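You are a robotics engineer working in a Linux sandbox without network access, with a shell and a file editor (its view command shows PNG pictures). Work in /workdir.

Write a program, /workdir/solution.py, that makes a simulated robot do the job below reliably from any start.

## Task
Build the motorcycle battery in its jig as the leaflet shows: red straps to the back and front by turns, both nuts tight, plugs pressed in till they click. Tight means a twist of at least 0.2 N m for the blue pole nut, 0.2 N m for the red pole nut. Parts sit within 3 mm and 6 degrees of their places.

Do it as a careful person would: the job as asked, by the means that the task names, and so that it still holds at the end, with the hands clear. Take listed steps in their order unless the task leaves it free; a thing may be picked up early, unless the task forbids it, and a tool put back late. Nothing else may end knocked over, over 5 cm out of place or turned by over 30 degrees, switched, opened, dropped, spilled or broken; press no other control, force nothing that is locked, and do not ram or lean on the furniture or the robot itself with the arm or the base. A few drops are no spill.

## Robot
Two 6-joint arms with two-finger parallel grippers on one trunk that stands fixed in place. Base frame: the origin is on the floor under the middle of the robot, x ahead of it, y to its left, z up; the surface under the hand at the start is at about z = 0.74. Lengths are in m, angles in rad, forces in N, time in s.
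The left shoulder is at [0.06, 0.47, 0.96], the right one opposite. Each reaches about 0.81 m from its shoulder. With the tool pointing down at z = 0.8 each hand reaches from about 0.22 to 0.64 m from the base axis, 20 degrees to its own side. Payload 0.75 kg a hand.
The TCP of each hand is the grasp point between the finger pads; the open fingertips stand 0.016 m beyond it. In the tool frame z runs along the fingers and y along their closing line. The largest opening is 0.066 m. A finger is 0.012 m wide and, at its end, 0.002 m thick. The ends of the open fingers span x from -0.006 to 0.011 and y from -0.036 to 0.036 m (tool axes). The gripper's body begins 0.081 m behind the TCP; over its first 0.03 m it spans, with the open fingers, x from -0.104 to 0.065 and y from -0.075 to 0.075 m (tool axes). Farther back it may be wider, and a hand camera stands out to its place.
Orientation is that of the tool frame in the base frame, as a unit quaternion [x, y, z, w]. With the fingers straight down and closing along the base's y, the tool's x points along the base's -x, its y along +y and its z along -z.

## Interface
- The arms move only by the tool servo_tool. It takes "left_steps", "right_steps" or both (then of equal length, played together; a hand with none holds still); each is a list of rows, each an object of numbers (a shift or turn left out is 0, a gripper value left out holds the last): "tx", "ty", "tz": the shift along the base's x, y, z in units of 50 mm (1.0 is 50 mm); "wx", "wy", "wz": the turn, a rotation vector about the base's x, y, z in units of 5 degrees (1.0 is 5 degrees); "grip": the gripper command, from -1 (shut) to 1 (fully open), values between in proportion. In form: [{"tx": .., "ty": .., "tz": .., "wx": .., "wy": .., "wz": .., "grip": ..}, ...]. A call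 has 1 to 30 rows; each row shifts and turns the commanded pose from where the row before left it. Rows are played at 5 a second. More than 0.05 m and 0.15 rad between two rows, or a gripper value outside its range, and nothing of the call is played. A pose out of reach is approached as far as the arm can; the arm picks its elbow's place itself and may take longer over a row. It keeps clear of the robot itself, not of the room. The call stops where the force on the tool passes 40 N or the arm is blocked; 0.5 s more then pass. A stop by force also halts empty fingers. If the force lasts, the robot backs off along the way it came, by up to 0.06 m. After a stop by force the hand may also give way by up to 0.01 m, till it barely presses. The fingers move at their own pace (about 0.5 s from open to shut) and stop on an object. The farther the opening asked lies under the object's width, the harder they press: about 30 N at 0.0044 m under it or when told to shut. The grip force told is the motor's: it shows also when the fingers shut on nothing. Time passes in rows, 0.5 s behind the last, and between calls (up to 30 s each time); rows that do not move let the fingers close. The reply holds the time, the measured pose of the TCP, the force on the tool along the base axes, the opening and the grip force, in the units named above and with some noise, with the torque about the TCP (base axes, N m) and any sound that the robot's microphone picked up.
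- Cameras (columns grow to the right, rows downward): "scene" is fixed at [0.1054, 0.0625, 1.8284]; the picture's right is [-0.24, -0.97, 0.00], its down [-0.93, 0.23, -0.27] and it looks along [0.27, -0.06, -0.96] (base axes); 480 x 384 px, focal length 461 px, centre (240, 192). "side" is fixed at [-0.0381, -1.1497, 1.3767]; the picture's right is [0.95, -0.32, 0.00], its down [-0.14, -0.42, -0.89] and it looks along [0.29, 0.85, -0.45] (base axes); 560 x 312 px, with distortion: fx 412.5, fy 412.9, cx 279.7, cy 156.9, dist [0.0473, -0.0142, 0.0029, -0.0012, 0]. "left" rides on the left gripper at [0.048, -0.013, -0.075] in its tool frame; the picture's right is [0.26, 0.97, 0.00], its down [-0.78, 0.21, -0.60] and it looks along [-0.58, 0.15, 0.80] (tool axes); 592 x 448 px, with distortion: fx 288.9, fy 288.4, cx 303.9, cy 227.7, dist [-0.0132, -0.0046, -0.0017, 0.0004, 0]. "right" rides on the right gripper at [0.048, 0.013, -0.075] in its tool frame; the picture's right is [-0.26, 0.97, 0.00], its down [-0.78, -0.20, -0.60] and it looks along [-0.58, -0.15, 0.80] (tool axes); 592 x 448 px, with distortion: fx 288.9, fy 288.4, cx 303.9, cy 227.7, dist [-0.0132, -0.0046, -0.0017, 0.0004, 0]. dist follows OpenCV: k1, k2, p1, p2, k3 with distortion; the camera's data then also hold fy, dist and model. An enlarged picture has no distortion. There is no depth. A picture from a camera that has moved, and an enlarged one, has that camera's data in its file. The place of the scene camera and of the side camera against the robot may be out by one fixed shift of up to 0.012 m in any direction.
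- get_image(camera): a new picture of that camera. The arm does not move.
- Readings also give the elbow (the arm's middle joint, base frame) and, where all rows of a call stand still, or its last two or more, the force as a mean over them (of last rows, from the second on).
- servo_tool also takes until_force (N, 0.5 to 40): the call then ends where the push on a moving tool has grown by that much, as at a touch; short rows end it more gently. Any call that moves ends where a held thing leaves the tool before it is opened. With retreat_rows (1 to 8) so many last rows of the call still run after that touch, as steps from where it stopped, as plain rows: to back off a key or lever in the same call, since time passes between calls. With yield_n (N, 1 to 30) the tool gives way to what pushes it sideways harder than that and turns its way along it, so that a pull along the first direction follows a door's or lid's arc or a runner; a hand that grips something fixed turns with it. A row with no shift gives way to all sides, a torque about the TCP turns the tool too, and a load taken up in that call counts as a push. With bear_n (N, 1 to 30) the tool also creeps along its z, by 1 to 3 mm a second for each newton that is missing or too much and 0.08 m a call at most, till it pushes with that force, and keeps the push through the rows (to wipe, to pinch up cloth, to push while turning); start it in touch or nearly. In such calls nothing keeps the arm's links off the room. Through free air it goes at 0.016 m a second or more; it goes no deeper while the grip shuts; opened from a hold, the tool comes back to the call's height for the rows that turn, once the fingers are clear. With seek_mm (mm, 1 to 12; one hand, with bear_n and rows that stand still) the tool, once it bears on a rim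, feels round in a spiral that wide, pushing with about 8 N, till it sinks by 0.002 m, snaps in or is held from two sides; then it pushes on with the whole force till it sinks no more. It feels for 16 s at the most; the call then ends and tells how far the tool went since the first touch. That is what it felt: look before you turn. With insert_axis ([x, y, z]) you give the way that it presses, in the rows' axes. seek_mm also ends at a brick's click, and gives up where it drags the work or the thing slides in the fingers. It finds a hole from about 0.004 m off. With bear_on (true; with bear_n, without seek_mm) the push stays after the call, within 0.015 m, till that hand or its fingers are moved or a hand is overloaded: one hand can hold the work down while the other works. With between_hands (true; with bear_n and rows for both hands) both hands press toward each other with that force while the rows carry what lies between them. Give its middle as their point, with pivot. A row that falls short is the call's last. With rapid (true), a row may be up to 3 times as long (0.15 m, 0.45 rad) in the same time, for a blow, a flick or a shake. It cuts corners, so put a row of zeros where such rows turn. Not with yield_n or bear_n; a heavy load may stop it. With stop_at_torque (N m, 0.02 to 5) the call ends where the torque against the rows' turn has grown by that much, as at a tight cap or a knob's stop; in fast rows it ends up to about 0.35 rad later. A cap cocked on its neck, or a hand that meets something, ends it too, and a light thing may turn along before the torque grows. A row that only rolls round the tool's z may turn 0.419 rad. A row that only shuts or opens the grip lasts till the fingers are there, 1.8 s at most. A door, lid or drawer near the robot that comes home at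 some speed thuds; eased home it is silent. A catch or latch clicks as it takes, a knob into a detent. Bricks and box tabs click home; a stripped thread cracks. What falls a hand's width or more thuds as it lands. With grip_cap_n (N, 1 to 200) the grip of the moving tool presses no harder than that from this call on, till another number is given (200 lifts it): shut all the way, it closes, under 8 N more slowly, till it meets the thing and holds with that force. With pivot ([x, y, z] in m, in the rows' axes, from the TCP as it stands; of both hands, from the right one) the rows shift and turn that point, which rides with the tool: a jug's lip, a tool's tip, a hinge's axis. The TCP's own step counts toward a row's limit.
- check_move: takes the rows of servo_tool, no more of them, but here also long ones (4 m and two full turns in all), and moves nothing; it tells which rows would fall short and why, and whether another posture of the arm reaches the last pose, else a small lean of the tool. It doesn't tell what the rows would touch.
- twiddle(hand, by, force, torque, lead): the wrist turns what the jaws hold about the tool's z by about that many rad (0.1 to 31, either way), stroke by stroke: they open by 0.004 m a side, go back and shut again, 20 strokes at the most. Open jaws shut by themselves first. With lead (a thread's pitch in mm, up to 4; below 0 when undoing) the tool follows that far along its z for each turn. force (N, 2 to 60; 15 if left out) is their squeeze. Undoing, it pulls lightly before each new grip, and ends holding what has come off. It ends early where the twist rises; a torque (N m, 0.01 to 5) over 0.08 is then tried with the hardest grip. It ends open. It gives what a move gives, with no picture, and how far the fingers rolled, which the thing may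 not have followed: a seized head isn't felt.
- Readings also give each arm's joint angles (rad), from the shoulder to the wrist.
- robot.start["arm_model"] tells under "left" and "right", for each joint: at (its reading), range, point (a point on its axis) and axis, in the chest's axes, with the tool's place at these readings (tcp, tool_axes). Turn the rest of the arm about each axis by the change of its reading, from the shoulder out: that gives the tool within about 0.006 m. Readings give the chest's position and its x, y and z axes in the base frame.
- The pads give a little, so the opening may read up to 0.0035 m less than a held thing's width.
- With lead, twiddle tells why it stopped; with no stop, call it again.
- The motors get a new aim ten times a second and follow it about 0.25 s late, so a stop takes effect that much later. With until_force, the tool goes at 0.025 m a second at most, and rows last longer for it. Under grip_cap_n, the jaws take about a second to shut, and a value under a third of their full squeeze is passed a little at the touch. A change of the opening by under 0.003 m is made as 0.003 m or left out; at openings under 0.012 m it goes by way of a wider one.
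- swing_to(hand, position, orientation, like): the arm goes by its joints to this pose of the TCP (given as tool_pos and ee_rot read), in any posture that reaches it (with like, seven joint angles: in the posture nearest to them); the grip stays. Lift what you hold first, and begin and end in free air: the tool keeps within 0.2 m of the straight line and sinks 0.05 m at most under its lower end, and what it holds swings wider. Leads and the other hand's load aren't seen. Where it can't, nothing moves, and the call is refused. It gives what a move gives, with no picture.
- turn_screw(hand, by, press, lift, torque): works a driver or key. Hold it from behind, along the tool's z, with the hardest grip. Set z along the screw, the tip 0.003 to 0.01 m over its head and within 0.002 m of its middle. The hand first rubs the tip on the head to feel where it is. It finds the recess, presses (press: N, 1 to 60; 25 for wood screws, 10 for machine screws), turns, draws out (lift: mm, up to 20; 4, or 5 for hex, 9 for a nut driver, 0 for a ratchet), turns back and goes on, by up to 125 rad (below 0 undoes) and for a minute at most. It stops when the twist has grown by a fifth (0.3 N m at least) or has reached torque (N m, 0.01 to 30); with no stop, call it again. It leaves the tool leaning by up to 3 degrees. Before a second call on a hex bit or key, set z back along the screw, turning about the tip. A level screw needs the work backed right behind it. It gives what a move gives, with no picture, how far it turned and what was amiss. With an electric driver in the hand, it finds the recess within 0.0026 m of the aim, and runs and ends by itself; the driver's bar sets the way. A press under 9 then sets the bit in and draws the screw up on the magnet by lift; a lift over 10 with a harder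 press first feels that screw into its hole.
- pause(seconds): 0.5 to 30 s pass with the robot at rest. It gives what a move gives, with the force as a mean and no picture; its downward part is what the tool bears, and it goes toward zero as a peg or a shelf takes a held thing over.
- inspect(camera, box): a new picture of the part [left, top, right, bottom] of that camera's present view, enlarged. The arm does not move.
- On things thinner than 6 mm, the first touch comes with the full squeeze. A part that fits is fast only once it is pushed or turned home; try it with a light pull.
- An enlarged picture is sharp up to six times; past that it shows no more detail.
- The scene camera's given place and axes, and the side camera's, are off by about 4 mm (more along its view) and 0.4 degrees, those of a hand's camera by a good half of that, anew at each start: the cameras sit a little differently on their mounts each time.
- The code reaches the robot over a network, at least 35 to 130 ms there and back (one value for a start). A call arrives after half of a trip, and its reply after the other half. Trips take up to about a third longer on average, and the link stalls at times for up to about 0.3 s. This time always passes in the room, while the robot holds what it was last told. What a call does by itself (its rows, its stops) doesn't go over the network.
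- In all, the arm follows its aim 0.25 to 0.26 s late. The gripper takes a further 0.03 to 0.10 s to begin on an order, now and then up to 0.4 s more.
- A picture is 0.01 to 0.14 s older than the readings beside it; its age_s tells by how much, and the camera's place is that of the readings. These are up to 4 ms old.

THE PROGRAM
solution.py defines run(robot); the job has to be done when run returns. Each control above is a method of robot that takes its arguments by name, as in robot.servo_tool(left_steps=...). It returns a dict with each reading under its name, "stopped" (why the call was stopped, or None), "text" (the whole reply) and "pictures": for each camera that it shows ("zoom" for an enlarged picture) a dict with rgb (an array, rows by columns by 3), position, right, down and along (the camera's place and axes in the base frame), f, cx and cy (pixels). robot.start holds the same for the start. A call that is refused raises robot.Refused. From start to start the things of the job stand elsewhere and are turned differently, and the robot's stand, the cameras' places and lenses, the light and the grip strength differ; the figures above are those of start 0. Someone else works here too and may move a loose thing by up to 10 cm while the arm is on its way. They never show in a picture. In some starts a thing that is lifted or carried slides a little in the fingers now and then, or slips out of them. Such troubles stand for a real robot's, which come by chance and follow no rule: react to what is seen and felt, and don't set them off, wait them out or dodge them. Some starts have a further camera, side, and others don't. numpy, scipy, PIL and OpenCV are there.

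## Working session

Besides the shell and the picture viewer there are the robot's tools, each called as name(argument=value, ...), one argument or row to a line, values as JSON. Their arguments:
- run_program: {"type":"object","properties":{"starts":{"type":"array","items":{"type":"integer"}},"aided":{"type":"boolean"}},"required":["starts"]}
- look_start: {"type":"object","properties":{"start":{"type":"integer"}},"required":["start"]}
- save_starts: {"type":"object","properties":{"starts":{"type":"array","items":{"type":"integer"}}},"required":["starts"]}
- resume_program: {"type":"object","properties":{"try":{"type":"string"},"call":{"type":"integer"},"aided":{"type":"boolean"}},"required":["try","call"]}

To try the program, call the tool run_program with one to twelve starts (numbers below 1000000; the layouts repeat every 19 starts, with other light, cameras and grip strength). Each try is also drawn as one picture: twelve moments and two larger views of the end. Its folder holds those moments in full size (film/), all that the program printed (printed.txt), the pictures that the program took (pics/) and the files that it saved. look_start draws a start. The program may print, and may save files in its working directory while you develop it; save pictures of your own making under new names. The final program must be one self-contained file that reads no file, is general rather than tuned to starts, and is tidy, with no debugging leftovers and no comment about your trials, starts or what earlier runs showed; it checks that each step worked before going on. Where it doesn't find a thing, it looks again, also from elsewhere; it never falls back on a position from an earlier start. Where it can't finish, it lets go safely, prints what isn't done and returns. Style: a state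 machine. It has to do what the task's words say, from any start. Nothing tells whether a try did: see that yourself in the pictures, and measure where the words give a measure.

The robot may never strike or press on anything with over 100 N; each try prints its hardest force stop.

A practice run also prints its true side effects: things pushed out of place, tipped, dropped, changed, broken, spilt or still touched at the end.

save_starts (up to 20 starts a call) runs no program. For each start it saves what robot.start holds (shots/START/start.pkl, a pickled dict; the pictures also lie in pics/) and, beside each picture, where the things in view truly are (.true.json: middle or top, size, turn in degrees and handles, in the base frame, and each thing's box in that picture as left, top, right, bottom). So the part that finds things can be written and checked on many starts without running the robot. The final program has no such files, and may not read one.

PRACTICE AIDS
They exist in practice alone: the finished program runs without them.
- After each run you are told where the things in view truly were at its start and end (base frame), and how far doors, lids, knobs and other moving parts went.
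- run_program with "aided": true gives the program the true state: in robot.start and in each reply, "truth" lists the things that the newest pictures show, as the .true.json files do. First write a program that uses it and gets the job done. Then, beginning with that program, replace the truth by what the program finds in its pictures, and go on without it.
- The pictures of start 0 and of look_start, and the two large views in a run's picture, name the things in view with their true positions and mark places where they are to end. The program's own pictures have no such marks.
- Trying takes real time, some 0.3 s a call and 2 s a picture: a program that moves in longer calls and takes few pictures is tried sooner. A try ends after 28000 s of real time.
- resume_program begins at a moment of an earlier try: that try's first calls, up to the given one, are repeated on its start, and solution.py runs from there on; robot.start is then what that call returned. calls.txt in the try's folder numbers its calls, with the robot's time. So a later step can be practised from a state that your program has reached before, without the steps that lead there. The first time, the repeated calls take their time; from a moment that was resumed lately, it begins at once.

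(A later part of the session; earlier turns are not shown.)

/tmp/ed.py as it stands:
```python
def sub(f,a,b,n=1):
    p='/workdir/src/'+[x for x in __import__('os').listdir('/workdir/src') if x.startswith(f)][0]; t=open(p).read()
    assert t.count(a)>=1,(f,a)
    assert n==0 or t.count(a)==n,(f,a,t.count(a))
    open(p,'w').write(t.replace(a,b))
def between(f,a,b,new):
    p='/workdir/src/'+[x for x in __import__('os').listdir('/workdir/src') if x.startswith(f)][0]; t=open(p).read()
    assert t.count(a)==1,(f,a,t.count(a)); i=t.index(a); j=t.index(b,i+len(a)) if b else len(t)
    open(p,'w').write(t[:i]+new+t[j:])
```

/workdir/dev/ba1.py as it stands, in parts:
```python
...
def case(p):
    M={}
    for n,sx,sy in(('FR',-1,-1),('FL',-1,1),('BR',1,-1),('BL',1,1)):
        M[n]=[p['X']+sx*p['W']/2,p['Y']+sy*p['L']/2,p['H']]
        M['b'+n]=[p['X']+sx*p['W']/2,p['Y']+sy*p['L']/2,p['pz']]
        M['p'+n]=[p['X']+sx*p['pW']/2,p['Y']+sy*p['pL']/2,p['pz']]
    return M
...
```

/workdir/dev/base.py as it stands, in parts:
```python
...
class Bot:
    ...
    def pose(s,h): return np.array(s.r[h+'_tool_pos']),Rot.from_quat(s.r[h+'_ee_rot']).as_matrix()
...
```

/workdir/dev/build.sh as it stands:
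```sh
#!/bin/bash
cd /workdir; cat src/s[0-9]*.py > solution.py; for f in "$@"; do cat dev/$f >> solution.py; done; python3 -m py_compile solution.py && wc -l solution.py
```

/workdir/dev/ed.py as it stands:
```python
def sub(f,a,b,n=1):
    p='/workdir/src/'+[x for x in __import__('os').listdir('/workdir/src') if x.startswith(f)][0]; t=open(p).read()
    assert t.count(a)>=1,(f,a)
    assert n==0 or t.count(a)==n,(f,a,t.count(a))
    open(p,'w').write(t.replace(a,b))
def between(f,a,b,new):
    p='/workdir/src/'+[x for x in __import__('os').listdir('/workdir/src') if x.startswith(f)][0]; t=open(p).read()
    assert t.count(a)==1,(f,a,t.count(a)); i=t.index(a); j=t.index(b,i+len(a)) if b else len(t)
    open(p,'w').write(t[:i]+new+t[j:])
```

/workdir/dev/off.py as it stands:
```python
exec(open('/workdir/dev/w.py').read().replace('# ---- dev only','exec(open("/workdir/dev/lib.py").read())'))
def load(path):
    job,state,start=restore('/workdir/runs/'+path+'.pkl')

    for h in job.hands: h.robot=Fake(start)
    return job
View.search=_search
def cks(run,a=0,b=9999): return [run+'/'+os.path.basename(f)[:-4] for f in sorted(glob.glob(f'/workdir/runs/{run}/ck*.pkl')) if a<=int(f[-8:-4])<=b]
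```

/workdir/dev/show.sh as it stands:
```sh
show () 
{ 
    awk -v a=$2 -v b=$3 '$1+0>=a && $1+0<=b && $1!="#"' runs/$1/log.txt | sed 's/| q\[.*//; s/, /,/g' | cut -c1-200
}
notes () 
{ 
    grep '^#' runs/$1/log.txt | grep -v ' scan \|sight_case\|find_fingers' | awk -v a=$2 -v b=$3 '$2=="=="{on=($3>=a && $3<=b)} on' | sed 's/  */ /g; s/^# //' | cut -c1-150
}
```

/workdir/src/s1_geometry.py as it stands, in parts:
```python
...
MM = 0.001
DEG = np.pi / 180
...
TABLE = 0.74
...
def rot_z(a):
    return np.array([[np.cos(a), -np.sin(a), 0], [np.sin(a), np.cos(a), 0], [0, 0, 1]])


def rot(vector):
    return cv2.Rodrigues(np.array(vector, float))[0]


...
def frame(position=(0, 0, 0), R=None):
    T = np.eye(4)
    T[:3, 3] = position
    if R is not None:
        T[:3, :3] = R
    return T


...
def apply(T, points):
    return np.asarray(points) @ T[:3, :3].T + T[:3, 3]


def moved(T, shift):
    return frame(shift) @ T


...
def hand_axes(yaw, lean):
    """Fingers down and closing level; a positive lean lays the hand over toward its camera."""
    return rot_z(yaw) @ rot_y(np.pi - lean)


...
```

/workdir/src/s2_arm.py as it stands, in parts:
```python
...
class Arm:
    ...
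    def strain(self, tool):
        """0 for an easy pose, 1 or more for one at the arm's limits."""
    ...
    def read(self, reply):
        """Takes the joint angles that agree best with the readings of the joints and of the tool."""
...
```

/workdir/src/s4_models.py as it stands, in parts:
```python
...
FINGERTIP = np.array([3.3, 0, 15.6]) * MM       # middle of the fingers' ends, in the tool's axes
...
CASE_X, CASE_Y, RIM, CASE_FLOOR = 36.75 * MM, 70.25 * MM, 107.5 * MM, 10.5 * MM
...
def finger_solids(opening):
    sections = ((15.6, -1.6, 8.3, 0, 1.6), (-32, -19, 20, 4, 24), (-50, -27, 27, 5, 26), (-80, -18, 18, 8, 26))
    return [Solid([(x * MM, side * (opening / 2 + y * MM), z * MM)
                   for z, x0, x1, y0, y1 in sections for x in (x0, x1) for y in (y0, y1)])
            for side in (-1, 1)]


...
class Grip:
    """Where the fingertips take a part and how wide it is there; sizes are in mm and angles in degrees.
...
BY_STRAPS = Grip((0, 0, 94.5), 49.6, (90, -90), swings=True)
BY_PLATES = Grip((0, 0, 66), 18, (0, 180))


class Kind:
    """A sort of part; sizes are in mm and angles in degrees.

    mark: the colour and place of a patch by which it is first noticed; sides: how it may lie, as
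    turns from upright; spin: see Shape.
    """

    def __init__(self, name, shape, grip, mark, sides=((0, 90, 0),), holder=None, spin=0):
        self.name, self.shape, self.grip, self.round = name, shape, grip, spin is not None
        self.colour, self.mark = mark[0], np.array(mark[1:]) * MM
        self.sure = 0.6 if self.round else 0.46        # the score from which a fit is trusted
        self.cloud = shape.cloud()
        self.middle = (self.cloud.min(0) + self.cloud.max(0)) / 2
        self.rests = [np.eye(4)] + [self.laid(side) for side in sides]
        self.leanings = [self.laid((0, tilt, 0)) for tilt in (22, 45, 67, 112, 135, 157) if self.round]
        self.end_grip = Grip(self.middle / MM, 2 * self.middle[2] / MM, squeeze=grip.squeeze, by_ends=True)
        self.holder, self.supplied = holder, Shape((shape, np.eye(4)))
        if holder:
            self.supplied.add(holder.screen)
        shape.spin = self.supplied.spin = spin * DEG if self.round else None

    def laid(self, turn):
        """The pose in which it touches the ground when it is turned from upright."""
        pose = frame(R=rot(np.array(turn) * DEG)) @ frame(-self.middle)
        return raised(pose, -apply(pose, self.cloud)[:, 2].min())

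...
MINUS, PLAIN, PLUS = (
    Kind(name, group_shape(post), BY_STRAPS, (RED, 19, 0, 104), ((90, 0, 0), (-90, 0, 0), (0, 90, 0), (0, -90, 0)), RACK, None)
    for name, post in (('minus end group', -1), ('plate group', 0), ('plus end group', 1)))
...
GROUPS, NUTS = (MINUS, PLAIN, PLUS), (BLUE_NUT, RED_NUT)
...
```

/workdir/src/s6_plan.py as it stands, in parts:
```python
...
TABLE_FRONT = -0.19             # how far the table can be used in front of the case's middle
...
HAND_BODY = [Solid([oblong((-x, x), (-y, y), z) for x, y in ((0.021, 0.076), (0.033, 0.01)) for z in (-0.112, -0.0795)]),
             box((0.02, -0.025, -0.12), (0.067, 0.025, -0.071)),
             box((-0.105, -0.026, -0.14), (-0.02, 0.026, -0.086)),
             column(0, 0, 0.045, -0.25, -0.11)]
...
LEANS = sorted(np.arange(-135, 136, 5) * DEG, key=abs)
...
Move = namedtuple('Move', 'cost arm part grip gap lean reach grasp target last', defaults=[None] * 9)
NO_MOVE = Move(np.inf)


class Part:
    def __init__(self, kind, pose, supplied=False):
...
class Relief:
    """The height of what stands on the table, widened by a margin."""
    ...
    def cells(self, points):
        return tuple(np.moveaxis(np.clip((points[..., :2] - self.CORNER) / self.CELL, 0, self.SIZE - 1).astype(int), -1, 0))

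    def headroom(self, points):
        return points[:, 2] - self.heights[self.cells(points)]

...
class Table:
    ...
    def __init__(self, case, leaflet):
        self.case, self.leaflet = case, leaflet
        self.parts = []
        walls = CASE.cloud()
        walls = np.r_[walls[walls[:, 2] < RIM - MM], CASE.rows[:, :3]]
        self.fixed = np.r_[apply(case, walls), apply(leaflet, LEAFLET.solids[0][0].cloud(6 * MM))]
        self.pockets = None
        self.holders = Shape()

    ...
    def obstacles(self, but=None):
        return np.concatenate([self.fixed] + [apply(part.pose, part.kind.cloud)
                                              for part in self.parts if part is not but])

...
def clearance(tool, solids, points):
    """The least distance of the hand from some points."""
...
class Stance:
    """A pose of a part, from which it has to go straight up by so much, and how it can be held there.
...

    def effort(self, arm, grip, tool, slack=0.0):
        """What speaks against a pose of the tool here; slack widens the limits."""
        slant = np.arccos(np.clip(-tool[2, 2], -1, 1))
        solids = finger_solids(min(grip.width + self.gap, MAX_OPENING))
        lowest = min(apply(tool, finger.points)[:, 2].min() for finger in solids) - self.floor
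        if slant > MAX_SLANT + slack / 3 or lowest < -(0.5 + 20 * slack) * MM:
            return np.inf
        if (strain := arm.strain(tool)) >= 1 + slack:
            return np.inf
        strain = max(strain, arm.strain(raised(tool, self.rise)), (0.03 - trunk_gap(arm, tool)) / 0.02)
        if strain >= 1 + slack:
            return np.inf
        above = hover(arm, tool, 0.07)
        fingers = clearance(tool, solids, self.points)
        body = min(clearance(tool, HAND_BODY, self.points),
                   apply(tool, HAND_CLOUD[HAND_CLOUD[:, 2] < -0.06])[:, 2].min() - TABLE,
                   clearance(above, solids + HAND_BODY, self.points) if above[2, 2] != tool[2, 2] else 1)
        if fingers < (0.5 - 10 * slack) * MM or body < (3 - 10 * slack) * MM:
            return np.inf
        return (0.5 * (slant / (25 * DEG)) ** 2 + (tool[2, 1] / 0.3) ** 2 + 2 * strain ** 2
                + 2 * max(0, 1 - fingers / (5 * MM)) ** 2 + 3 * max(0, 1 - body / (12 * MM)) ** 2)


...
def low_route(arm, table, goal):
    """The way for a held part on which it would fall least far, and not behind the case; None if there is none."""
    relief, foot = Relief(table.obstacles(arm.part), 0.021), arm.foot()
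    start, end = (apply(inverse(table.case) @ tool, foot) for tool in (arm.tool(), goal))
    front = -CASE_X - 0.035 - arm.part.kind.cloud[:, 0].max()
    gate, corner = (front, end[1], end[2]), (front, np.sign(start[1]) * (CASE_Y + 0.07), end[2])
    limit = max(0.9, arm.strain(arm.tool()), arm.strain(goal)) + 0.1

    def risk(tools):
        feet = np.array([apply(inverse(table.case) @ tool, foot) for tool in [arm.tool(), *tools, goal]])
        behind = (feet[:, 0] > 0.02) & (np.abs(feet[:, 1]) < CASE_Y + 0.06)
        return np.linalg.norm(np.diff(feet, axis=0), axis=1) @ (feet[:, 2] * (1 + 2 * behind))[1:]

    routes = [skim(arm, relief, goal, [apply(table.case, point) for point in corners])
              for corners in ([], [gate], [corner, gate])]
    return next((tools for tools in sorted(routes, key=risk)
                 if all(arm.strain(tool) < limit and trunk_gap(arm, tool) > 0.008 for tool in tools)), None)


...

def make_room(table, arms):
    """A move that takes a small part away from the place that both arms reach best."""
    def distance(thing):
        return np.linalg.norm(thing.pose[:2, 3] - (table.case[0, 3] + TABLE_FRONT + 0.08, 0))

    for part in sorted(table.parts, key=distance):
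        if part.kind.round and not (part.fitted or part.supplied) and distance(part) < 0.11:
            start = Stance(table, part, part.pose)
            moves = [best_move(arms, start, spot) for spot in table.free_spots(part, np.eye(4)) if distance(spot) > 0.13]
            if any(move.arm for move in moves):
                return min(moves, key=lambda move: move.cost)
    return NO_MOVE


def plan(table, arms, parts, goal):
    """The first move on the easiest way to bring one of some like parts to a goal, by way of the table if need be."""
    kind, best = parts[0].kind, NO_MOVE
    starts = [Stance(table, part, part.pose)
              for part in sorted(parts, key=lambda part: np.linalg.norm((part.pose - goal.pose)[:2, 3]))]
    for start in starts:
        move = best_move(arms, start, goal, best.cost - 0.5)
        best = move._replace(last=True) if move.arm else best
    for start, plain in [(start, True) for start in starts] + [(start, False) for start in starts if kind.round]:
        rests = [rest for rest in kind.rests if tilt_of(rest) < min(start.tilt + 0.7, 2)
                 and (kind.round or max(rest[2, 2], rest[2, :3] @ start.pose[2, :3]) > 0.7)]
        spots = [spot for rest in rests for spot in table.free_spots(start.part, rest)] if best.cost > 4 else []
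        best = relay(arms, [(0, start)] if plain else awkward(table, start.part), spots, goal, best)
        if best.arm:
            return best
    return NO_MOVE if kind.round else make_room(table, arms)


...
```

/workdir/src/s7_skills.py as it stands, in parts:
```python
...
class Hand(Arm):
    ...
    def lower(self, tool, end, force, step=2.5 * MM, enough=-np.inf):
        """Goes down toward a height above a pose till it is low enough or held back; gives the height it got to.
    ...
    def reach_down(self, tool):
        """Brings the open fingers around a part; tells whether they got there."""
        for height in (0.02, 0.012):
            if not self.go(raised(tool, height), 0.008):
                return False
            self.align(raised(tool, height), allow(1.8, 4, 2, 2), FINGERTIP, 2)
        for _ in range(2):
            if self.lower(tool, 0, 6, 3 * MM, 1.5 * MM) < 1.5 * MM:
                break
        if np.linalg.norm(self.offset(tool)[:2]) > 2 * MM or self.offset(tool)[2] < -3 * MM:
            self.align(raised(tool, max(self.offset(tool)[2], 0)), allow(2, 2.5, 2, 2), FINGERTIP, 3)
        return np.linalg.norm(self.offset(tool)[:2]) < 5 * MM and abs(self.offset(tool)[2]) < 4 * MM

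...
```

```bash
cd /workdir && for d in runs/03[0-3]*; do awk -v d=$(basename $d) '$2=="DROP"{dr=$0} $2=="=="{st=$0} $2=="lost" && st~/group/ {print d, dr, "=>", $0; dr=""}' $d/log.txt; done | sed 's/# DROP//; s/# lost//; s/_start/:/; s/ group//; s/  */ /g' | cut -c1-110
```

```text
030:0 minus end [-0.108 0.26 0.048] => f344 [-0.148 0.253 0.033] tilt 90
030:0 plate [-0.127 0.19 0.047] => f661 [-0.172 0.183 0.033] tilt 90
030:0 plate [-0.113 0.061 0.033] => f729 [-0.099 0.031 0.013] tilt 90
030:0 plus end [-0.063 0.334 0.05 ] => f901 [0.026 0.319 0.065] tilt 86
030:1 minus end [-0.093 0.26 0.048] => f410 [-0.158 0.259 0.033] tilt 90
030:1 plate [-0.042 0.069 0.121] => f659 [-0.076 0.107 0.054] tilt 0
030:1 plate [-0.126 0.18 0.029] => f737 [-0.132 0.223 0.054] tilt 0
030:1 plate [-0.048 0.129 0.122] => f815 [-0.115 0.086 0.009] tilt 90
030:1 plate [-0.105 0.113 0.033] => f889 [-0.173 0.159 0.009] tilt 90
030:3 minus end [-0.119 0.222 0.044] => f352 [-0.144 0.25 0.07 ] tilt 0
030:3 plate [-0.121 0.134 0.035] => f368 [-0.162 0.183 0.054] tilt 0
030:3 plate [-0.103 -0.021 0.086] => f382 [-0.191 0.031 0.033] tilt 90
030:3 => f399 [-0.191 0.031 0.033] tilt 90
030:3 plate [-0.111 0.145 0.032] => f449 [-0.118 0.087 0.009] tilt 90
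030:3 plus end [-0.121 0.214 0.031] => f606 [-0.137 0.267 0.07 ] tilt 0
030:9 minus end [-0.114 0.15 0.031] => f268 [-0.123 0.198 0.07 ] tilt 0
030:9 plate [-0.116 0.11 0.032] => f284 [-0.154 0.15 0.054] tilt 0
030:9 plate [-0.108 0.293 0.046] => f304 [-0.157 0.29 0.033] tilt 90
030:9 plate [-0.129 -0.076 0.044] => f368 [-0.158 0.246 0.009] tilt 90
030:9 plate [0.096 0.249 0.054] => f416 [0.111 0.181 0.033] tilt 90
030:9 plus end [-0.119 0.259 0.031] => f491 [-0.132 0.283 0.07 ] tilt 0
031:16 => f260 [-0.025 0.371 0.06 ] tilt 0
031:8 => f380 [-0.023 0.239 0.06 ] tilt 0
032:21 plate [-0.079 0.296 0.048] => f97 [-0.158 0.309 0.033] tilt 90
032:22 plate [-0.108 0.227 0.048] => f87 [-0.155 0.236 0.033] tilt 90
032:22 plus end [-0.11 0.237 0.047] => f115 [-0.115 0.371 0.009] tilt 90
032:23 => f97 [-0.017 0.194 0.06 ] tilt 0
032:23 plus end [-0.108 0.257 0.05 ] => f124 [-0.107 0.313 0.07 ] tilt 0
032:27 minus end [-0.006 0.123 0.128] => f95 [-0.009 0.103 0.014] tilt 90
032:29 minus end [-0.108 0.26 0.048] => f99 [-0.097 0.266 0.07 ] tilt 0
032:29 plate [-0.016 0.298 0.049] => f119 [-0.024 0.302 0.06 ] tilt 0
032:29 => f123 [0.149 0.228 0.009] tilt 90
032:29 plus end [-0.017 0.334 0.035] => f141 [-0.024 0.338 0.076] tilt 0
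032:34 minus end [-0.041 0.138 0.128] => f109 [-0.096 0.066 0.009] tilt 90
032:34 plate [-0.056 0.131 0.125] => f130 [-0.034 0.13 0.024] tilt 90
032:36 plate [-0.118 0.187 0.045] => f124 [-0.168 0.187 0.033] tilt 90
032:36 plate [-0.019 0.296 0.047] => f133 [-0.168 0.187 0.033] tilt 90
032:36 plate [-0.02 0.368 0.026] => f145 [-0.168 0.187 0.033] tilt 90
033:40 => f121 [-0.024 0.37 0.06 ] tilt 0
033:44 => f78 [-0.109 0.101 0.054] tilt 0
033:44 => f105 [-0.025 0.339 0.076] tilt 0
```

```bash
cd /workdir && rm -rf src_old6 && cp -r src src_old6 && cat > /tmp/e.py <<'EOF'
import sys; sys.path.insert(0,'/workdir/dev')
from ed import *
sub('s7','''        for _ in range(2):
            if self.lower(tool, 0, 6, 3 * MM, 1.5 * MM) < 1.5 * MM:
                break
''','''        depth = 0.0
        for _ in range(3):
            height = self.lower(tool, -depth, 6, 3 * MM, 1.5 * MM)
            if height < 1.5 * MM:
                break
            depth += min(height, 6 * MM)
''')
sub('s6','''"""The way for a held part on which it would fall least far, and not behind the case; None if there is none."""''',
'''"""The way for a held part on which it would fall least far and into the open; None if there is none."""''')
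sub('s6','''        behind = (feet[:, 0] > 0.02) & (np.abs(feet[:, 1]) < CASE_Y + 0.06)
        return np.linalg.norm(np.diff(feet, axis=0), axis=1) @ (feet[:, 2] * (1 + 2 * behind))[1:]
''','''        near = (feet[:, 0] > front + 0.02) & (np.abs(feet[:, 1]) < CASE_Y + 0.1)
        behind = (feet[:, 0] > 0.02) & (np.abs(feet[:, 1]) < CASE_Y + 0.06)
        return np.linalg.norm(np.diff(feet, axis=0), axis=1) @ (feet[:, 2] * (1 + near + 2 * behind))[1:]
''')
sub('s4','''BY_PLATES = Grip((0, 0, 66), 18, (0, 180))
''','''BY_PLATES = Grip((0, 0, 66), 18, (0, 180))
SHUT = Grip((0, 0, 0), 0)
''')
sub('s4','''        self.leanings = [self.laid((0, tilt, 0)) for tilt in (22, 45, 67, 112, 135, 157) if self.round]
''','''        self.leanings = [self.laid(rot_z(a)[:, 1] * tilt) for tilt, count in LEANINGS[self.round]
                         for a in np.arange(count) * 2 * np.pi / count]
''')
sub('s4','''

class Kind:''','''
# By how many degrees, and in how many directions, a part that is not round, and one that is, may be propped up.
LEANINGS = ((22, 4), (45, 8), (67, 12), (90, 12)), [(tilt, 1) for tilt in (22, 45, 67, 112, 135, 157)]


class Kind:''')
sub('s6','''    def effort(self, arm, grip, tool, slack=0.0):''','''    def least_effort(self, arms):
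        return min(self.efforts(arm, self.grip, lean).min() for arm in arms for lean in LEANS[::3])

    def effort(self, arm, grip, tool, slack=0.0):''')
sub('s6','''def make_room(table, arms):
    """A move that takes a small part away from the place that both arms reach best."""
    def distance(thing):
        return np.linalg.norm(thing.pose[:2, 3] - (table.case[0, 3] + TABLE_FRONT + 0.08, 0))
''','''def make_room(table, arms):
    """A move that takes a small part away from the place that both arms reach best."""
    def distance(thing):
        return np.linalg.norm(thing.pose[:2, 3] - table.middle)
''')
sub('s6','''        self.parts = []
''','''        self.middle = np.array([case[0, 3] + TABLE_FRONT + 0.08, 0])        # the place that both arms reach best
        self.parts = []
''')
sub('s6','''"""A move that takes a small part away from the place that both arms reach best."""''','''"""A move that takes a small part away from the middle of the table."""''')
sub('s6','''    return NO_MOVE if kind.round else make_room(table, arms)
''','''    return NO_MOVE if kind.round or min(start.least_effort(arms) for start in starts) == np.inf else make_room(table, arms)


def pushes(table, arms, part):
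    """Yields the straight pushes with the shut fingertips after which a part is still on the table."""
    solid, wide = (Relief(table.obstacles(part), margin) for margin in (0, 9 * MM))
    cloud = apply(part.pose, part.kind.cloud)
    low = cloud[cloud[:, 2] < cloud[:, 2].min() + 0.025]
    hands = [(arm, frame(R=hand_axes(yaw * DEG, lean * DEG)) @ frame(-FINGERTIP))
             for arm in arms for yaw in range(0, 360, 30) for lean in range(-40, 41, 20)]
    before, during = (Stance(table, thing, part.pose, gap=0) for thing in (Part(part.kind, None), part))

    def overlap(shift):
        return np.mean(solid.headroom(cloud + shift) < -4 * MM)

    for R in map(rot_z, np.arange(0, 360, 30) * DEG):
        along, across, _ = ((low - low.mean(0)) @ R).T
        first = low.mean(0) + (along[np.abs(across) < 0.01].min(initial=0) - PUSH_GAP) * R[:, 0]
        efforts = None
        for shift in np.outer((0.025, 0.05, 0.075, 0.1), R[:, 0]):
            way = np.linspace(first, first + shift + PUSH_GAP * R[:, 0])
            way[:, 2] = wide.heights[wide.cells(way)].max() + 4 * MM
            if (overlap(shift) > overlap(0) + 0.02 or way[0, 2] > low[:, 2].max() - 2 * MM
                    or (low.mean(0) + shift)[0] < table.case[0, 3] + TABLE_FRONT + 0.04):
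                break
            efforts = [before.effort(arm, SHUT, moved(hand, way[0])) for arm, hand in hands] if efforts is None else efforts
            efforts = [effort if effort == np.inf else max(effort, during.effort(arm, SHUT, moved(hand, way[-1])))
                       for effort, (arm, hand) in zip(efforts, hands)]
            if min(efforts) < np.inf:
                arm, hand = hands[np.argmin(efforts)]
                after = Stance(table, part, moved(part.pose, shift))
                cost = min(efforts) + min(after.least_effort(arms), 15) + 10 * np.linalg.norm(after.pose[:2, 3] - table.middle)
                yield Push(cost, arm, part, moved(hand, way[0]), moved(hand, way[-1]))
''')
sub('s6','''NO_MOVE = Move(np.inf)
''','''NO_MOVE = Move(np.inf)
Push = namedtuple('Push', 'cost arm part first last')
PUSH_GAP = 0.014                # how far before a part the middle of the fingertips comes down to push it
''')
EOF
python3 /tmp/e.py && dev/build.sh && cat dev/lib.py | head -30 && cat > dev/pu.py <<'EOF'
exec(open('/workdir/dev/off.py').read())
for ck in sys.argv[1:]:
    job=load(ck); t=job.table; t.middle=np.array([t.case[0, 3] + TABLE_FRONT + 0.08, 0])
    for part in [p for p in t.parts if p.kind is job.steps[0].kind and not p.fitted and not p.supplied]:
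        print(ck,part.kind.name,np.round((apply(part.pose,part.kind.middle)-t.case[:3,3])*1000),np.round(part.pose[:3,:3].T,2).tolist(),Stance(t,part,part.pose).least_effort(job.hands))
        t0=time.time()
        for p in sorted(pushes(t,job.hands,part),key=lambda p:p.cost)[:6]:
            a,b=(apply(x,FINGERTIP)-t.case[:3,3] for x in (p.first,p.last))
            print('  %.1f'%p.cost,p.arm.name,np.round(a*1000),np.round((b-a)*1000),np.round(p.first[:3,2],2))
        print(time.time()-t0)
EOF
python3 dev/pu.py 032_start27/ck0155 032_start34/ck0179
```

```text
2173 solution.py
"""dev: loads the sources into this namespace"""
import glob,pickle,json,sys,time,os
for _f in sorted(glob.glob('/workdir/src/s[0-9]*.py')): exec(compile(open(_f).read(),_f,'exec'))
np.set_printoptions(precision=4,suppress=True,linewidth=200)
class Fake:
    def __init__(s,start): s.start=start
def start_of(n): return pickle.load(open(f'/workdir/shots/{n}/start.pkl','rb'))
def draw(view,shape,pose,im=None,colour=(255,0,255),k=1):
    if im is None:
        im=np.uint8(view.image*255)
        if k!=1: im=cv2.resize(im,None,fx=k,fy=k,interpolation=cv2.INTER_CUBIC)
    rows=shape.rows[view.showing(shape,pose)]
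    for p in view.pixels(apply(pose,rows[:,:3])): cv2.circle(im,tuple(np.int32(np.round(((p+.5)*k-.5)*16))),16,colour,-1,cv2.LINE_AA,4)
    return im
def sheet(tiles,n,path):
    H=max(t.shape[0] for t in tiles); W=max(t.shape[1] for t in tiles)
    tiles=[np.pad(t,((0,H-t.shape[0]),(0,W-t.shape[1]),(0,0))) for t in tiles]
    while len(tiles)%n: tiles.append(tiles[0]*0)
    cv2.imwrite(path,np.vstack([np.hstack(tiles[i:i+n]) for i in range(0,len(tiles),n)])[...,::-1])
def refine(build,p,free,items,reaches=(6,4,3,2,2),sig=0.003,quiet=False):
    "items: [view,pose,expected,covariance]; poses are updated in place"
    p=dict(p); p0=dict(p)
    for reach in reaches:
        sh=build(p); Hs=np.eye(len(free))/sig**2; gs=Hs@np.array([p0[k]-p[k] for k in free]); keep=[]; tot=[]
        alts=[build({**p,k:p[k]+1e-5}) for k in free]
        for it in items:
            v,T,T0,C=it[:4]; ok=v.showing(sh,T); E=sh.rows[ok]
            if len(E)<10: keep.append(None); continue
            u,n=v.normals(E,T); d,w=v.match(u,n,E[:,9].astype(int),reach); J=v.jacobian(E,T,n)
            Jp=np.array([((a.rows[ok,:3]-E[:,:3])*J[:,:3]).sum(1)/1e-5 for a in alts]).T
032_start27/ck0155 minus end group [-13. 120.   9.] [[-0.04, 1.0, -0.0], [-0.0, 0.0, 1.0], [1.0, 0.04, 0.0]] inf
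  18.3 left [-96.  80.  10.] [34. 20.  0.] [ 0.34  0.   -0.94]
  18.6 left [-98. 118.   4.] [39.  0.  0.] [ 0.34  0.   -0.94]
  19.9 left [-98. 118.   4.] [64.  0.  0.] [ 0.34 -0.   -0.94]
0.7634334564208984
```

```bash
cd /workdir && . dev/show.sh; grep -n 'NOWAY\|no way\|== .*CHOOSE\|SURVEY' runs/032_start34/log.txt | head -20 | cut -c1-90; cat > /tmp/t.py <<'EOF'
exec(open('/workdir/dev/off.py').read())
job=load('032_start27/ck0155'); table=t=job.table; arms=job.hands
part=[p for p in t.parts if p.kind is MINUS][0]
print(t.case[:3,3])
solid, wide = (Relief(table.obstacles(part), margin) for margin in (0, 9 * MM))
cloud = apply(part.pose, part.kind.cloud); low=cloud
R=rot_z(np.pi)
along, across, _ = ((low - low.mean(0)) @ R).T
first = low.mean(0) + (along[np.abs(across) < 0.01].min(initial=0) - PUSH_GAP) * R[:, 0]
print(first-t.case[:3,3], low.mean(0)-t.case[:3,3],[np.mean(solid.headroom(cloud + s*R[:,0]) < -4 * MM) for s in (0,.025,.05,.075,.1)])
first[2]=TABLE+0.004
for thing in (Part(part.kind,None),part):
  st=Stance(t,thing,part.pose,gap=0)
  for lean in (-20,0,20,40):
    row=[]
    for yaw in range(0,360,30):
        tool=moved(frame(R=hand_axes(yaw * DEG, lean * DEG)) @ frame(-FINGERTIP),first)
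        row.append('%.1f/%d/%d'%(arms[0].strain(tool),1000*clearance(tool,finger_solids(0),st.points),1000*clearance(tool,HAND_BODY,st.points)))
    print(lean,' '.join(row))
EOF
python3 /tmp/t.py
```

```text
62:# == 57 SURVEY minus end group in cell 1 104s cpu 7 152MB
179:# == 144 CHOOSE minus end group in cell 1 672s cpu 158 229MB
206:# == 161 SURVEY minus end group in cell 1 687s cpu 158 229MB
210:# == 163 CHOOSE minus end group in cell 1 700s cpu 165 229MB
211:# SETBACK no way to move the part
212:# == 163 SURVEY minus end group in cell 1 700s cpu 165 229MB
217:# == 167 CHOOSE minus end group in cell 1 719s cpu 175 229MB
218:# SETBACK no way to move the part
219:# == 167 SURVEY minus end group in cell 1 719s cpu 175 229MB
224:# == 170 CHOOSE minus end group in cell 1 742s cpu 184 229MB
225:# SETBACK no way to move the part
226:# == 170 SURVEY minus end group in cell 1 743s cpu 184 229MB
235:# == 179 CHOOSE minus end group in cell 1 792s cpu 201 229MB
237:# == 179 CHOOSE plate group in cell 3 792s cpu 201 229MB
268:# == 201 CHOOSE plate group in cell 5 827s cpu 202 229MB
302:# == 226 CHOOSE plate group in cell 2 856s cpu 203 229MB
329:# == 243 SURVEY plate group in cell 2 871s cpu 204 229MB
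333:# == 246 CHOOSE plate group in cell 2 893s cpu 216 229MB
367:# == 271 CHOOSE plate group in cell 4 923s cpu 217 229MB
377:# == 276 SURVEY plate group in cell 4 929s cpu 217 229MB
[0.557  0.1556 0.7398]
[0.0406 0.1181 0.0087] [-0.03    0.1181  0.0087] [np.float64(0.024870952604411075), np.float64(0.015485687470671047), np.float64(0.008446738620366025), np.float64(0.0014077897700610043), np.float64(0.0)]
-20 9.0/3/12 9.0/5/5 1.2/5/-12 0.1/6/-6 0.0/4/-24 0.8/5/-17 0.0/0/-16 0.0/0/-23 0.5/-6/-21 9.0/-4/-22 9.0/0/-16 9.0/0/-12
0 0.7/5/-8 0.6/3/-3 0.6/3/-14 0.6/4/-15 0.5/3/-8 1.1/3/-8 0.5/5/-8 0.5/3/-3 0.6/2/-1 0.6/3/-1 0.7/2/-8 0.7/2/-8
20 0.0/1/-16 0.0/1/-16 0.5/-2/-15 9.0/0/-21 9.0/0/-16 9.0/1/-12 9.0/4/7 9.0/4/5 1.0/5/-12 0.1/6/-1 0.0/4/-22 0.0/5/-8
40 0.8/-1/-16 0.0/-6/-18 0.6/-9/-22 9.0/-10/-22 9.0/-2/-16 9.0/-2/2 9.0/2/12 9.0/6/12 9.0/6/-7 0.0/0/-16 0.0/-2/-23 1.4/-1/-23
-20 9.0/11/12 9.0/12/5 1.2/10/-12 0.1/9/-6 0.0/10/-24 0.8/10/-17 0.0/11/-16 0.0/0/-23 0.5/-6/-21 9.0/-4/-22 9.0/1/-16 9.0/7/-12
0 0.7/12/-8 0.6/10/-3 0.6/10/-14 0.6/12/-15 0.5/9/-8 1.1/10/-8 0.5/12/-8 0.5/7/-3 0.6/9/-1 0.6/12/-1 0.7/7/-8 0.7/10/-8
20 0.0/12/-16 0.0/2/-16 0.5/-2/-15 9.0/1/-21 9.0/1/-16 9.0/8/-12 9.0/12/7 9.0/12/5 1.0/11/-12 0.1/12/-1 0.0/10/-22 0.0/12/-8
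40 0.8/9/-16 0.0/-6/-18 0.6/-9/-22 9.0/-10/-22 9.0/1/-16 9.0/4/2 9.0/9/12 9.0/12/12 9.0/11/-7 0.0/0/-16 0.0/1/-23 1.4/3/-23
```

```bash
cd /workdir && cat > /tmp/e.py <<'EOF'
import sys; sys.path.insert(0,'/workdir/dev')
from ed import *
between('s6','def pushes(',None,'''def pushes(table, arms, part):
    """Yields the straight pushes with the shut fingertips for which a part, and the hand, have room."""
    solid, wide = (Relief(table.obstacles(part), margin) for margin in (0, 9 * MM))
    cloud = apply(part.pose, part.kind.cloud)
    low = cloud[cloud[:, 2] < cloud[:, 2].min() + 0.02]
    middle, top = low.mean(0), low[:, 2].max()
    hands = [(arm, frame(R=rot(np.r_[lean, 0] * DEG) @ hand_axes(yaw * DEG, 0)) @ frame(-FINGERTIP)) for arm in arms
             for yaw in range(0, 360, 30) for lean in itertools.product((-28, -12, 0, 12, 28), repeat=2)]
    before, during = (Stance(table, thing, part.pose, gap=0) for thing in (Part(part.kind, None), part))

    def overlap(shift):
        return np.mean(solid.headroom(cloud + shift) < -4 * MM)

    for R in map(rot_z, np.arange(0, 360, 30) * DEG):
        along, across, _ = ((low - middle) @ R).T
        gap = 0.014 * R[:, 0]
        first = np.r_[middle[:2], top - 7 * MM] + along[np.abs(across) < 0.01].min(initial=0) * R[:, 0] - gap
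        first[2] = max(first[2], wide.heights[wide.cells(first)] + 3 * MM)
        efforts = [before.effort(arm, SHUT, moved(hand, first)) for arm, hand in hands]
        for shift in np.outer((0.025, 0.05, 0.075, 0.1), R[:, 0]):
            efforts = [effort if effort == np.inf else max(effort, during.effort(arm, SHUT, moved(hand, first + gap + shift)))
                       for effort, (arm, hand) in zip(efforts, hands)]
            if (min(efforts) == np.inf or first[2] > top - 2 * MM or overlap(shift) > overlap(0) + 0.02
                    or (middle + shift)[0] < table.case[0, 3] + TABLE_FRONT + 0.05):
                break
            arm, hand = hands[np.argmin(efforts)]
            cost = (min(efforts) / 2 + min(Stance(table, part, moved(part.pose, shift)).least_effort(arms), 15)
                    + 20 * np.linalg.norm((middle + shift)[:2] - table.middle))
            yield Push(cost, arm, part, moved(hand, first), moved(hand, first + gap + shift))
''')
sub('s6','''PUSH_GAP = 0.014                # how far before a part the middle of the fingertips comes down to push it
''','')
EOF
python3 /tmp/e.py && python3 dev/pu.py 032_start27/ck0155 032_start34/ck0163
```

```text
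032_start27/ck0155 minus end group [-13. 120.   9.] [[-0.04, 1.0, -0.0], [-0.0, 0.0, 1.0], [1.0, 0.04, 0.0]] inf
  20.9 left [-98. 118.  11.] [39.  0.  0.] [ 0.21  0.   -0.98]
  21.1 left [-96.  80.  11.] [34. 20.  0.] [ 0.21  0.   -0.98]
  21.6 left [-98. 118.  11.] [64.  0.  0.] [ 0.21 -0.   -0.98]
  23.5 left [-98. 118.  11.] [89.  0.  0.] [ 0.47 -0.   -0.88]
13.399611234664917
```

```bash
cd /workdir && ls runs/032_start34/ck01[4-7]*; cat >> /tmp/t.py <<'EOF'
print('-----')
first[2]=TABLE+0.011
hands = [(lean,yaw,frame(R=rot(np.r_[lean, 0] * DEG) @ hand_axes(yaw * DEG, 0)) @ frame(-FINGERTIP)) for yaw in range(0, 360, 15) for lean in itertools.product(range(-30,31,6), repeat=2)]
st=Stance(t,Part(part.kind,None),part.pose,gap=0)
res=[]
for lean,yaw,h in hands:
    tool=moved(h,first)
    if arms[0].strain(tool)<1: res.append((round(1000*clearance(tool,HAND_BODY,st.points)),round(1000*clearance(tool,finger_solids(0),st.points)),lean,yaw,st.effort(arms[0],SHUT,tool)))
print(*sorted(res)[-8:],sep='\n')
print([(p.kind.name,np.round((p.pose-t.case)[:3,3]*1000).tolist()) for p in t.parts if p.kind in GROUPS])
EOF
python3 /tmp/t.py | sed -n '/-----/,$p'
```

```text
runs/032_start34/ck0144.pkl
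runs/032_start34/ck0156.pkl
runs/032_start34/ck0161.pkl
runs/032_start34/ck0163.pkl
runs/032_start34/ck0167.pkl
runs/032_start34/ck0170.pkl
runs/032_start34/ck0179.pklTraceback (most recent call last):
  File "/tmp/t.py", line 9, in <module>
    first = low.mean(0) + (along[np.abs(across) < 0.01].min(initial=0) - PUSH_GAP) * R[:, 0]
                                                                         ^^^^^^^^
NameError: name 'PUSH_GAP' is not defined
```

```bash
cd /workdir && sed -i 's/PUSH_GAP/0.014/' /tmp/t.py; python3 /tmp/t.py | sed -n '/-----/,$p'; . dev/show.sh; notes 032_start34 156 170
```

```text
-----
(7, 6, (-18, 6), 270, np.float64(1.7185944943476972))
(7, 6, (-12, 0), 255, np.float64(0.9519053013138183))
(8, 9, (-12, 6), 180, np.float64(2.7241611833655))
(11, 6, (-12, 6), 270, np.float64(1.5078722965734395))
(11, 6, (-6, 0), 255, np.float64(0.4996614422800611))
(11, 6, (-6, 6), 270, np.float64(1.9112374280927986))
(12, 6, (-6, 6), 255, np.float64(1.7613808051859725))
(12, 9, (-12, 6), 0, np.float64(1.9796625511821393))
[('plate group', [-21.0, 190.0, 6.0]), ('plate group', [-21.0, 226.0, 6.0]), ('plate group', [-21.0, 297.0, 6.0]), ('plate group', [-21.0, 369.0, 6.0]), ('plus end group', [-21.0, 333.0, 6.0]), ('minus end group', [-84.0, 117.0, 9.0])]
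== 156 FIT minus end group in cell 1 683s cpu 158 229MB
DROP minus end group [-0.041 0.138 0.128]
raised Lost()
== 158 LOST minus end group in cell 1 685s cpu 158 229MB
SETBACK the part slipped from the fingers
lost f109 [-0.096 0.066 0.009] tilt 90
== 161 SURVEY minus end group in cell 1 687s cpu 158 229MB
missing {}
== 163 CHOOSE minus end group in cell 1 700s cpu 165 229MB
SETBACK no way to move the part
== 163 SURVEY minus end group in cell 1 700s cpu 165 229MB
missing {}
== 167 CHOOSE minus end group in cell 1 719s cpu 175 229MB
SETBACK no way to move the part
== 167 SURVEY minus end group in cell 1 719s cpu 175 229MB
missing {}
== 170 CHOOSE minus end group in cell 1 742s cpu 184 229MB
SETBACK no way to move the part
== 170 SURVEY minus end group in cell 1 743s cpu 184 229MB
missing {}
```

```bash
cd /workdir && sed -i 's/for yaw in range(0, 360, 30) for lean in itertools.product((-28, -12, 0, 12, 28), repeat=2)/for yaw in range(0, 360, 15) for lean in itertools.product((-32, -18, -6, 6, 18, 32), repeat=2)/' src/s6_plan.py && sed -i 's/p.kind is job.steps\[0\].kind and/p.kind in GROUPS and/' dev/pu.py && python3 dev/pu.py 032_start27/ck0155 032_start34/ck0179
```

```text
032_start27/ck0155 minus end group [-13. 120.   9.] [[-0.04, 1.0, -0.0], [-0.0, 0.0, 1.0], [1.0, 0.04, 0.0]] inf
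  21.0 left [-98. 118.  11.] [39.  0.  0.] [ 0.31  0.1  -0.95]
  21.1 left [-96.  80.  11.] [34. 20.  0.] [ 0.1  -0.1  -0.99]
  21.6 left [-98. 118.  11.] [64.  0.  0.] [ 0.53  0.1  -0.84]
38.72330141067505
032_start34/ck0179 minus end group [-103.   66.    9.] [[-0.97, -0.24, 0.0], [-0.0, -0.0, -1.0], [0.24, -0.97, 0.0]] inf
  1.9 right [-54.  -6.  11.] [-32.  55.   0.] [ 0.31 -0.1  -0.95]
  1.9 right [-71. 143.  11.] [-32. -55.   0.] [ 0.31  0.1  -0.95]
  2.0 left [-57.  83.  11.] [-39.   0.   0.] [ 0.31 -0.1  -0.95]
  2.3 left [-106.   12.   11.] [ 0. 64.  0.] [ 0.1  -0.1  -0.99]
  2.9 left [-106.   12.   11.] [ 0. 89.  0.] [ 0.1  -0.1  -0.99]
  3.0 left [-106.   12.   11.] [  0. 114.   0.] [ 0.1  -0.1  -0.99]
55.192442417144775
```

```bash
cd /workdir && cat >> /tmp/t.py <<'EOF'
print('=====')
st=Stance(t,part,part.pose,gap=0)
for s in (0.014,0.039,0.064,0.089):
  res=[]
  for lean,yaw,h in hands:
    tool=moved(h,first+s*R[:,0])
    if arms[0].strain(tool)<1 and arms[0].strain(moved(h,first))<1: res.append((round(1000*clearance(tool,HAND_BODY,st.points)),round(1000*clearance(tool,finger_solids(0),st.points)),lean,yaw))
  print(s,*sorted(res)[-6:])
EOF
python3 /tmp/t.py | sed -n '/=====/,$p'
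```

```text
=====
0.014 (4, 12, (-6, 6), 180) (4, 12, (-6, 6), 345) (5, 12, (-6, 0), 255) (5, 12, (0, 0), 255) (6, 12, (-12, 6), 255) (11, 12, (-6, 6), 255)
0.039 (0, 12, (0, -6), 270) (0, 12, (0, 0), 270) (1, 7, (0, -24), 315) (1, 11, (-6, 6), 240) (1, 12, (-6, 0), 330) (2, 12, (-6, 6), 330)
0.064 (5, 12, (6, -30), 90) (6, 10, (6, -30), 270) (7, 12, (0, -30), 180) (8, 11, (0, -24), 300) (9, 12, (6, -30), 180) (11, 12, (0, -30), 300)
0.089 (12, 12, (6, -24), 0) (12, 12, (6, -24), 90) (12, 12, (6, -24), 180) (12, 12, (6, -18), 180) (12, 12, (12, -30), 0) (12, 12, (12, -30), 15)
```

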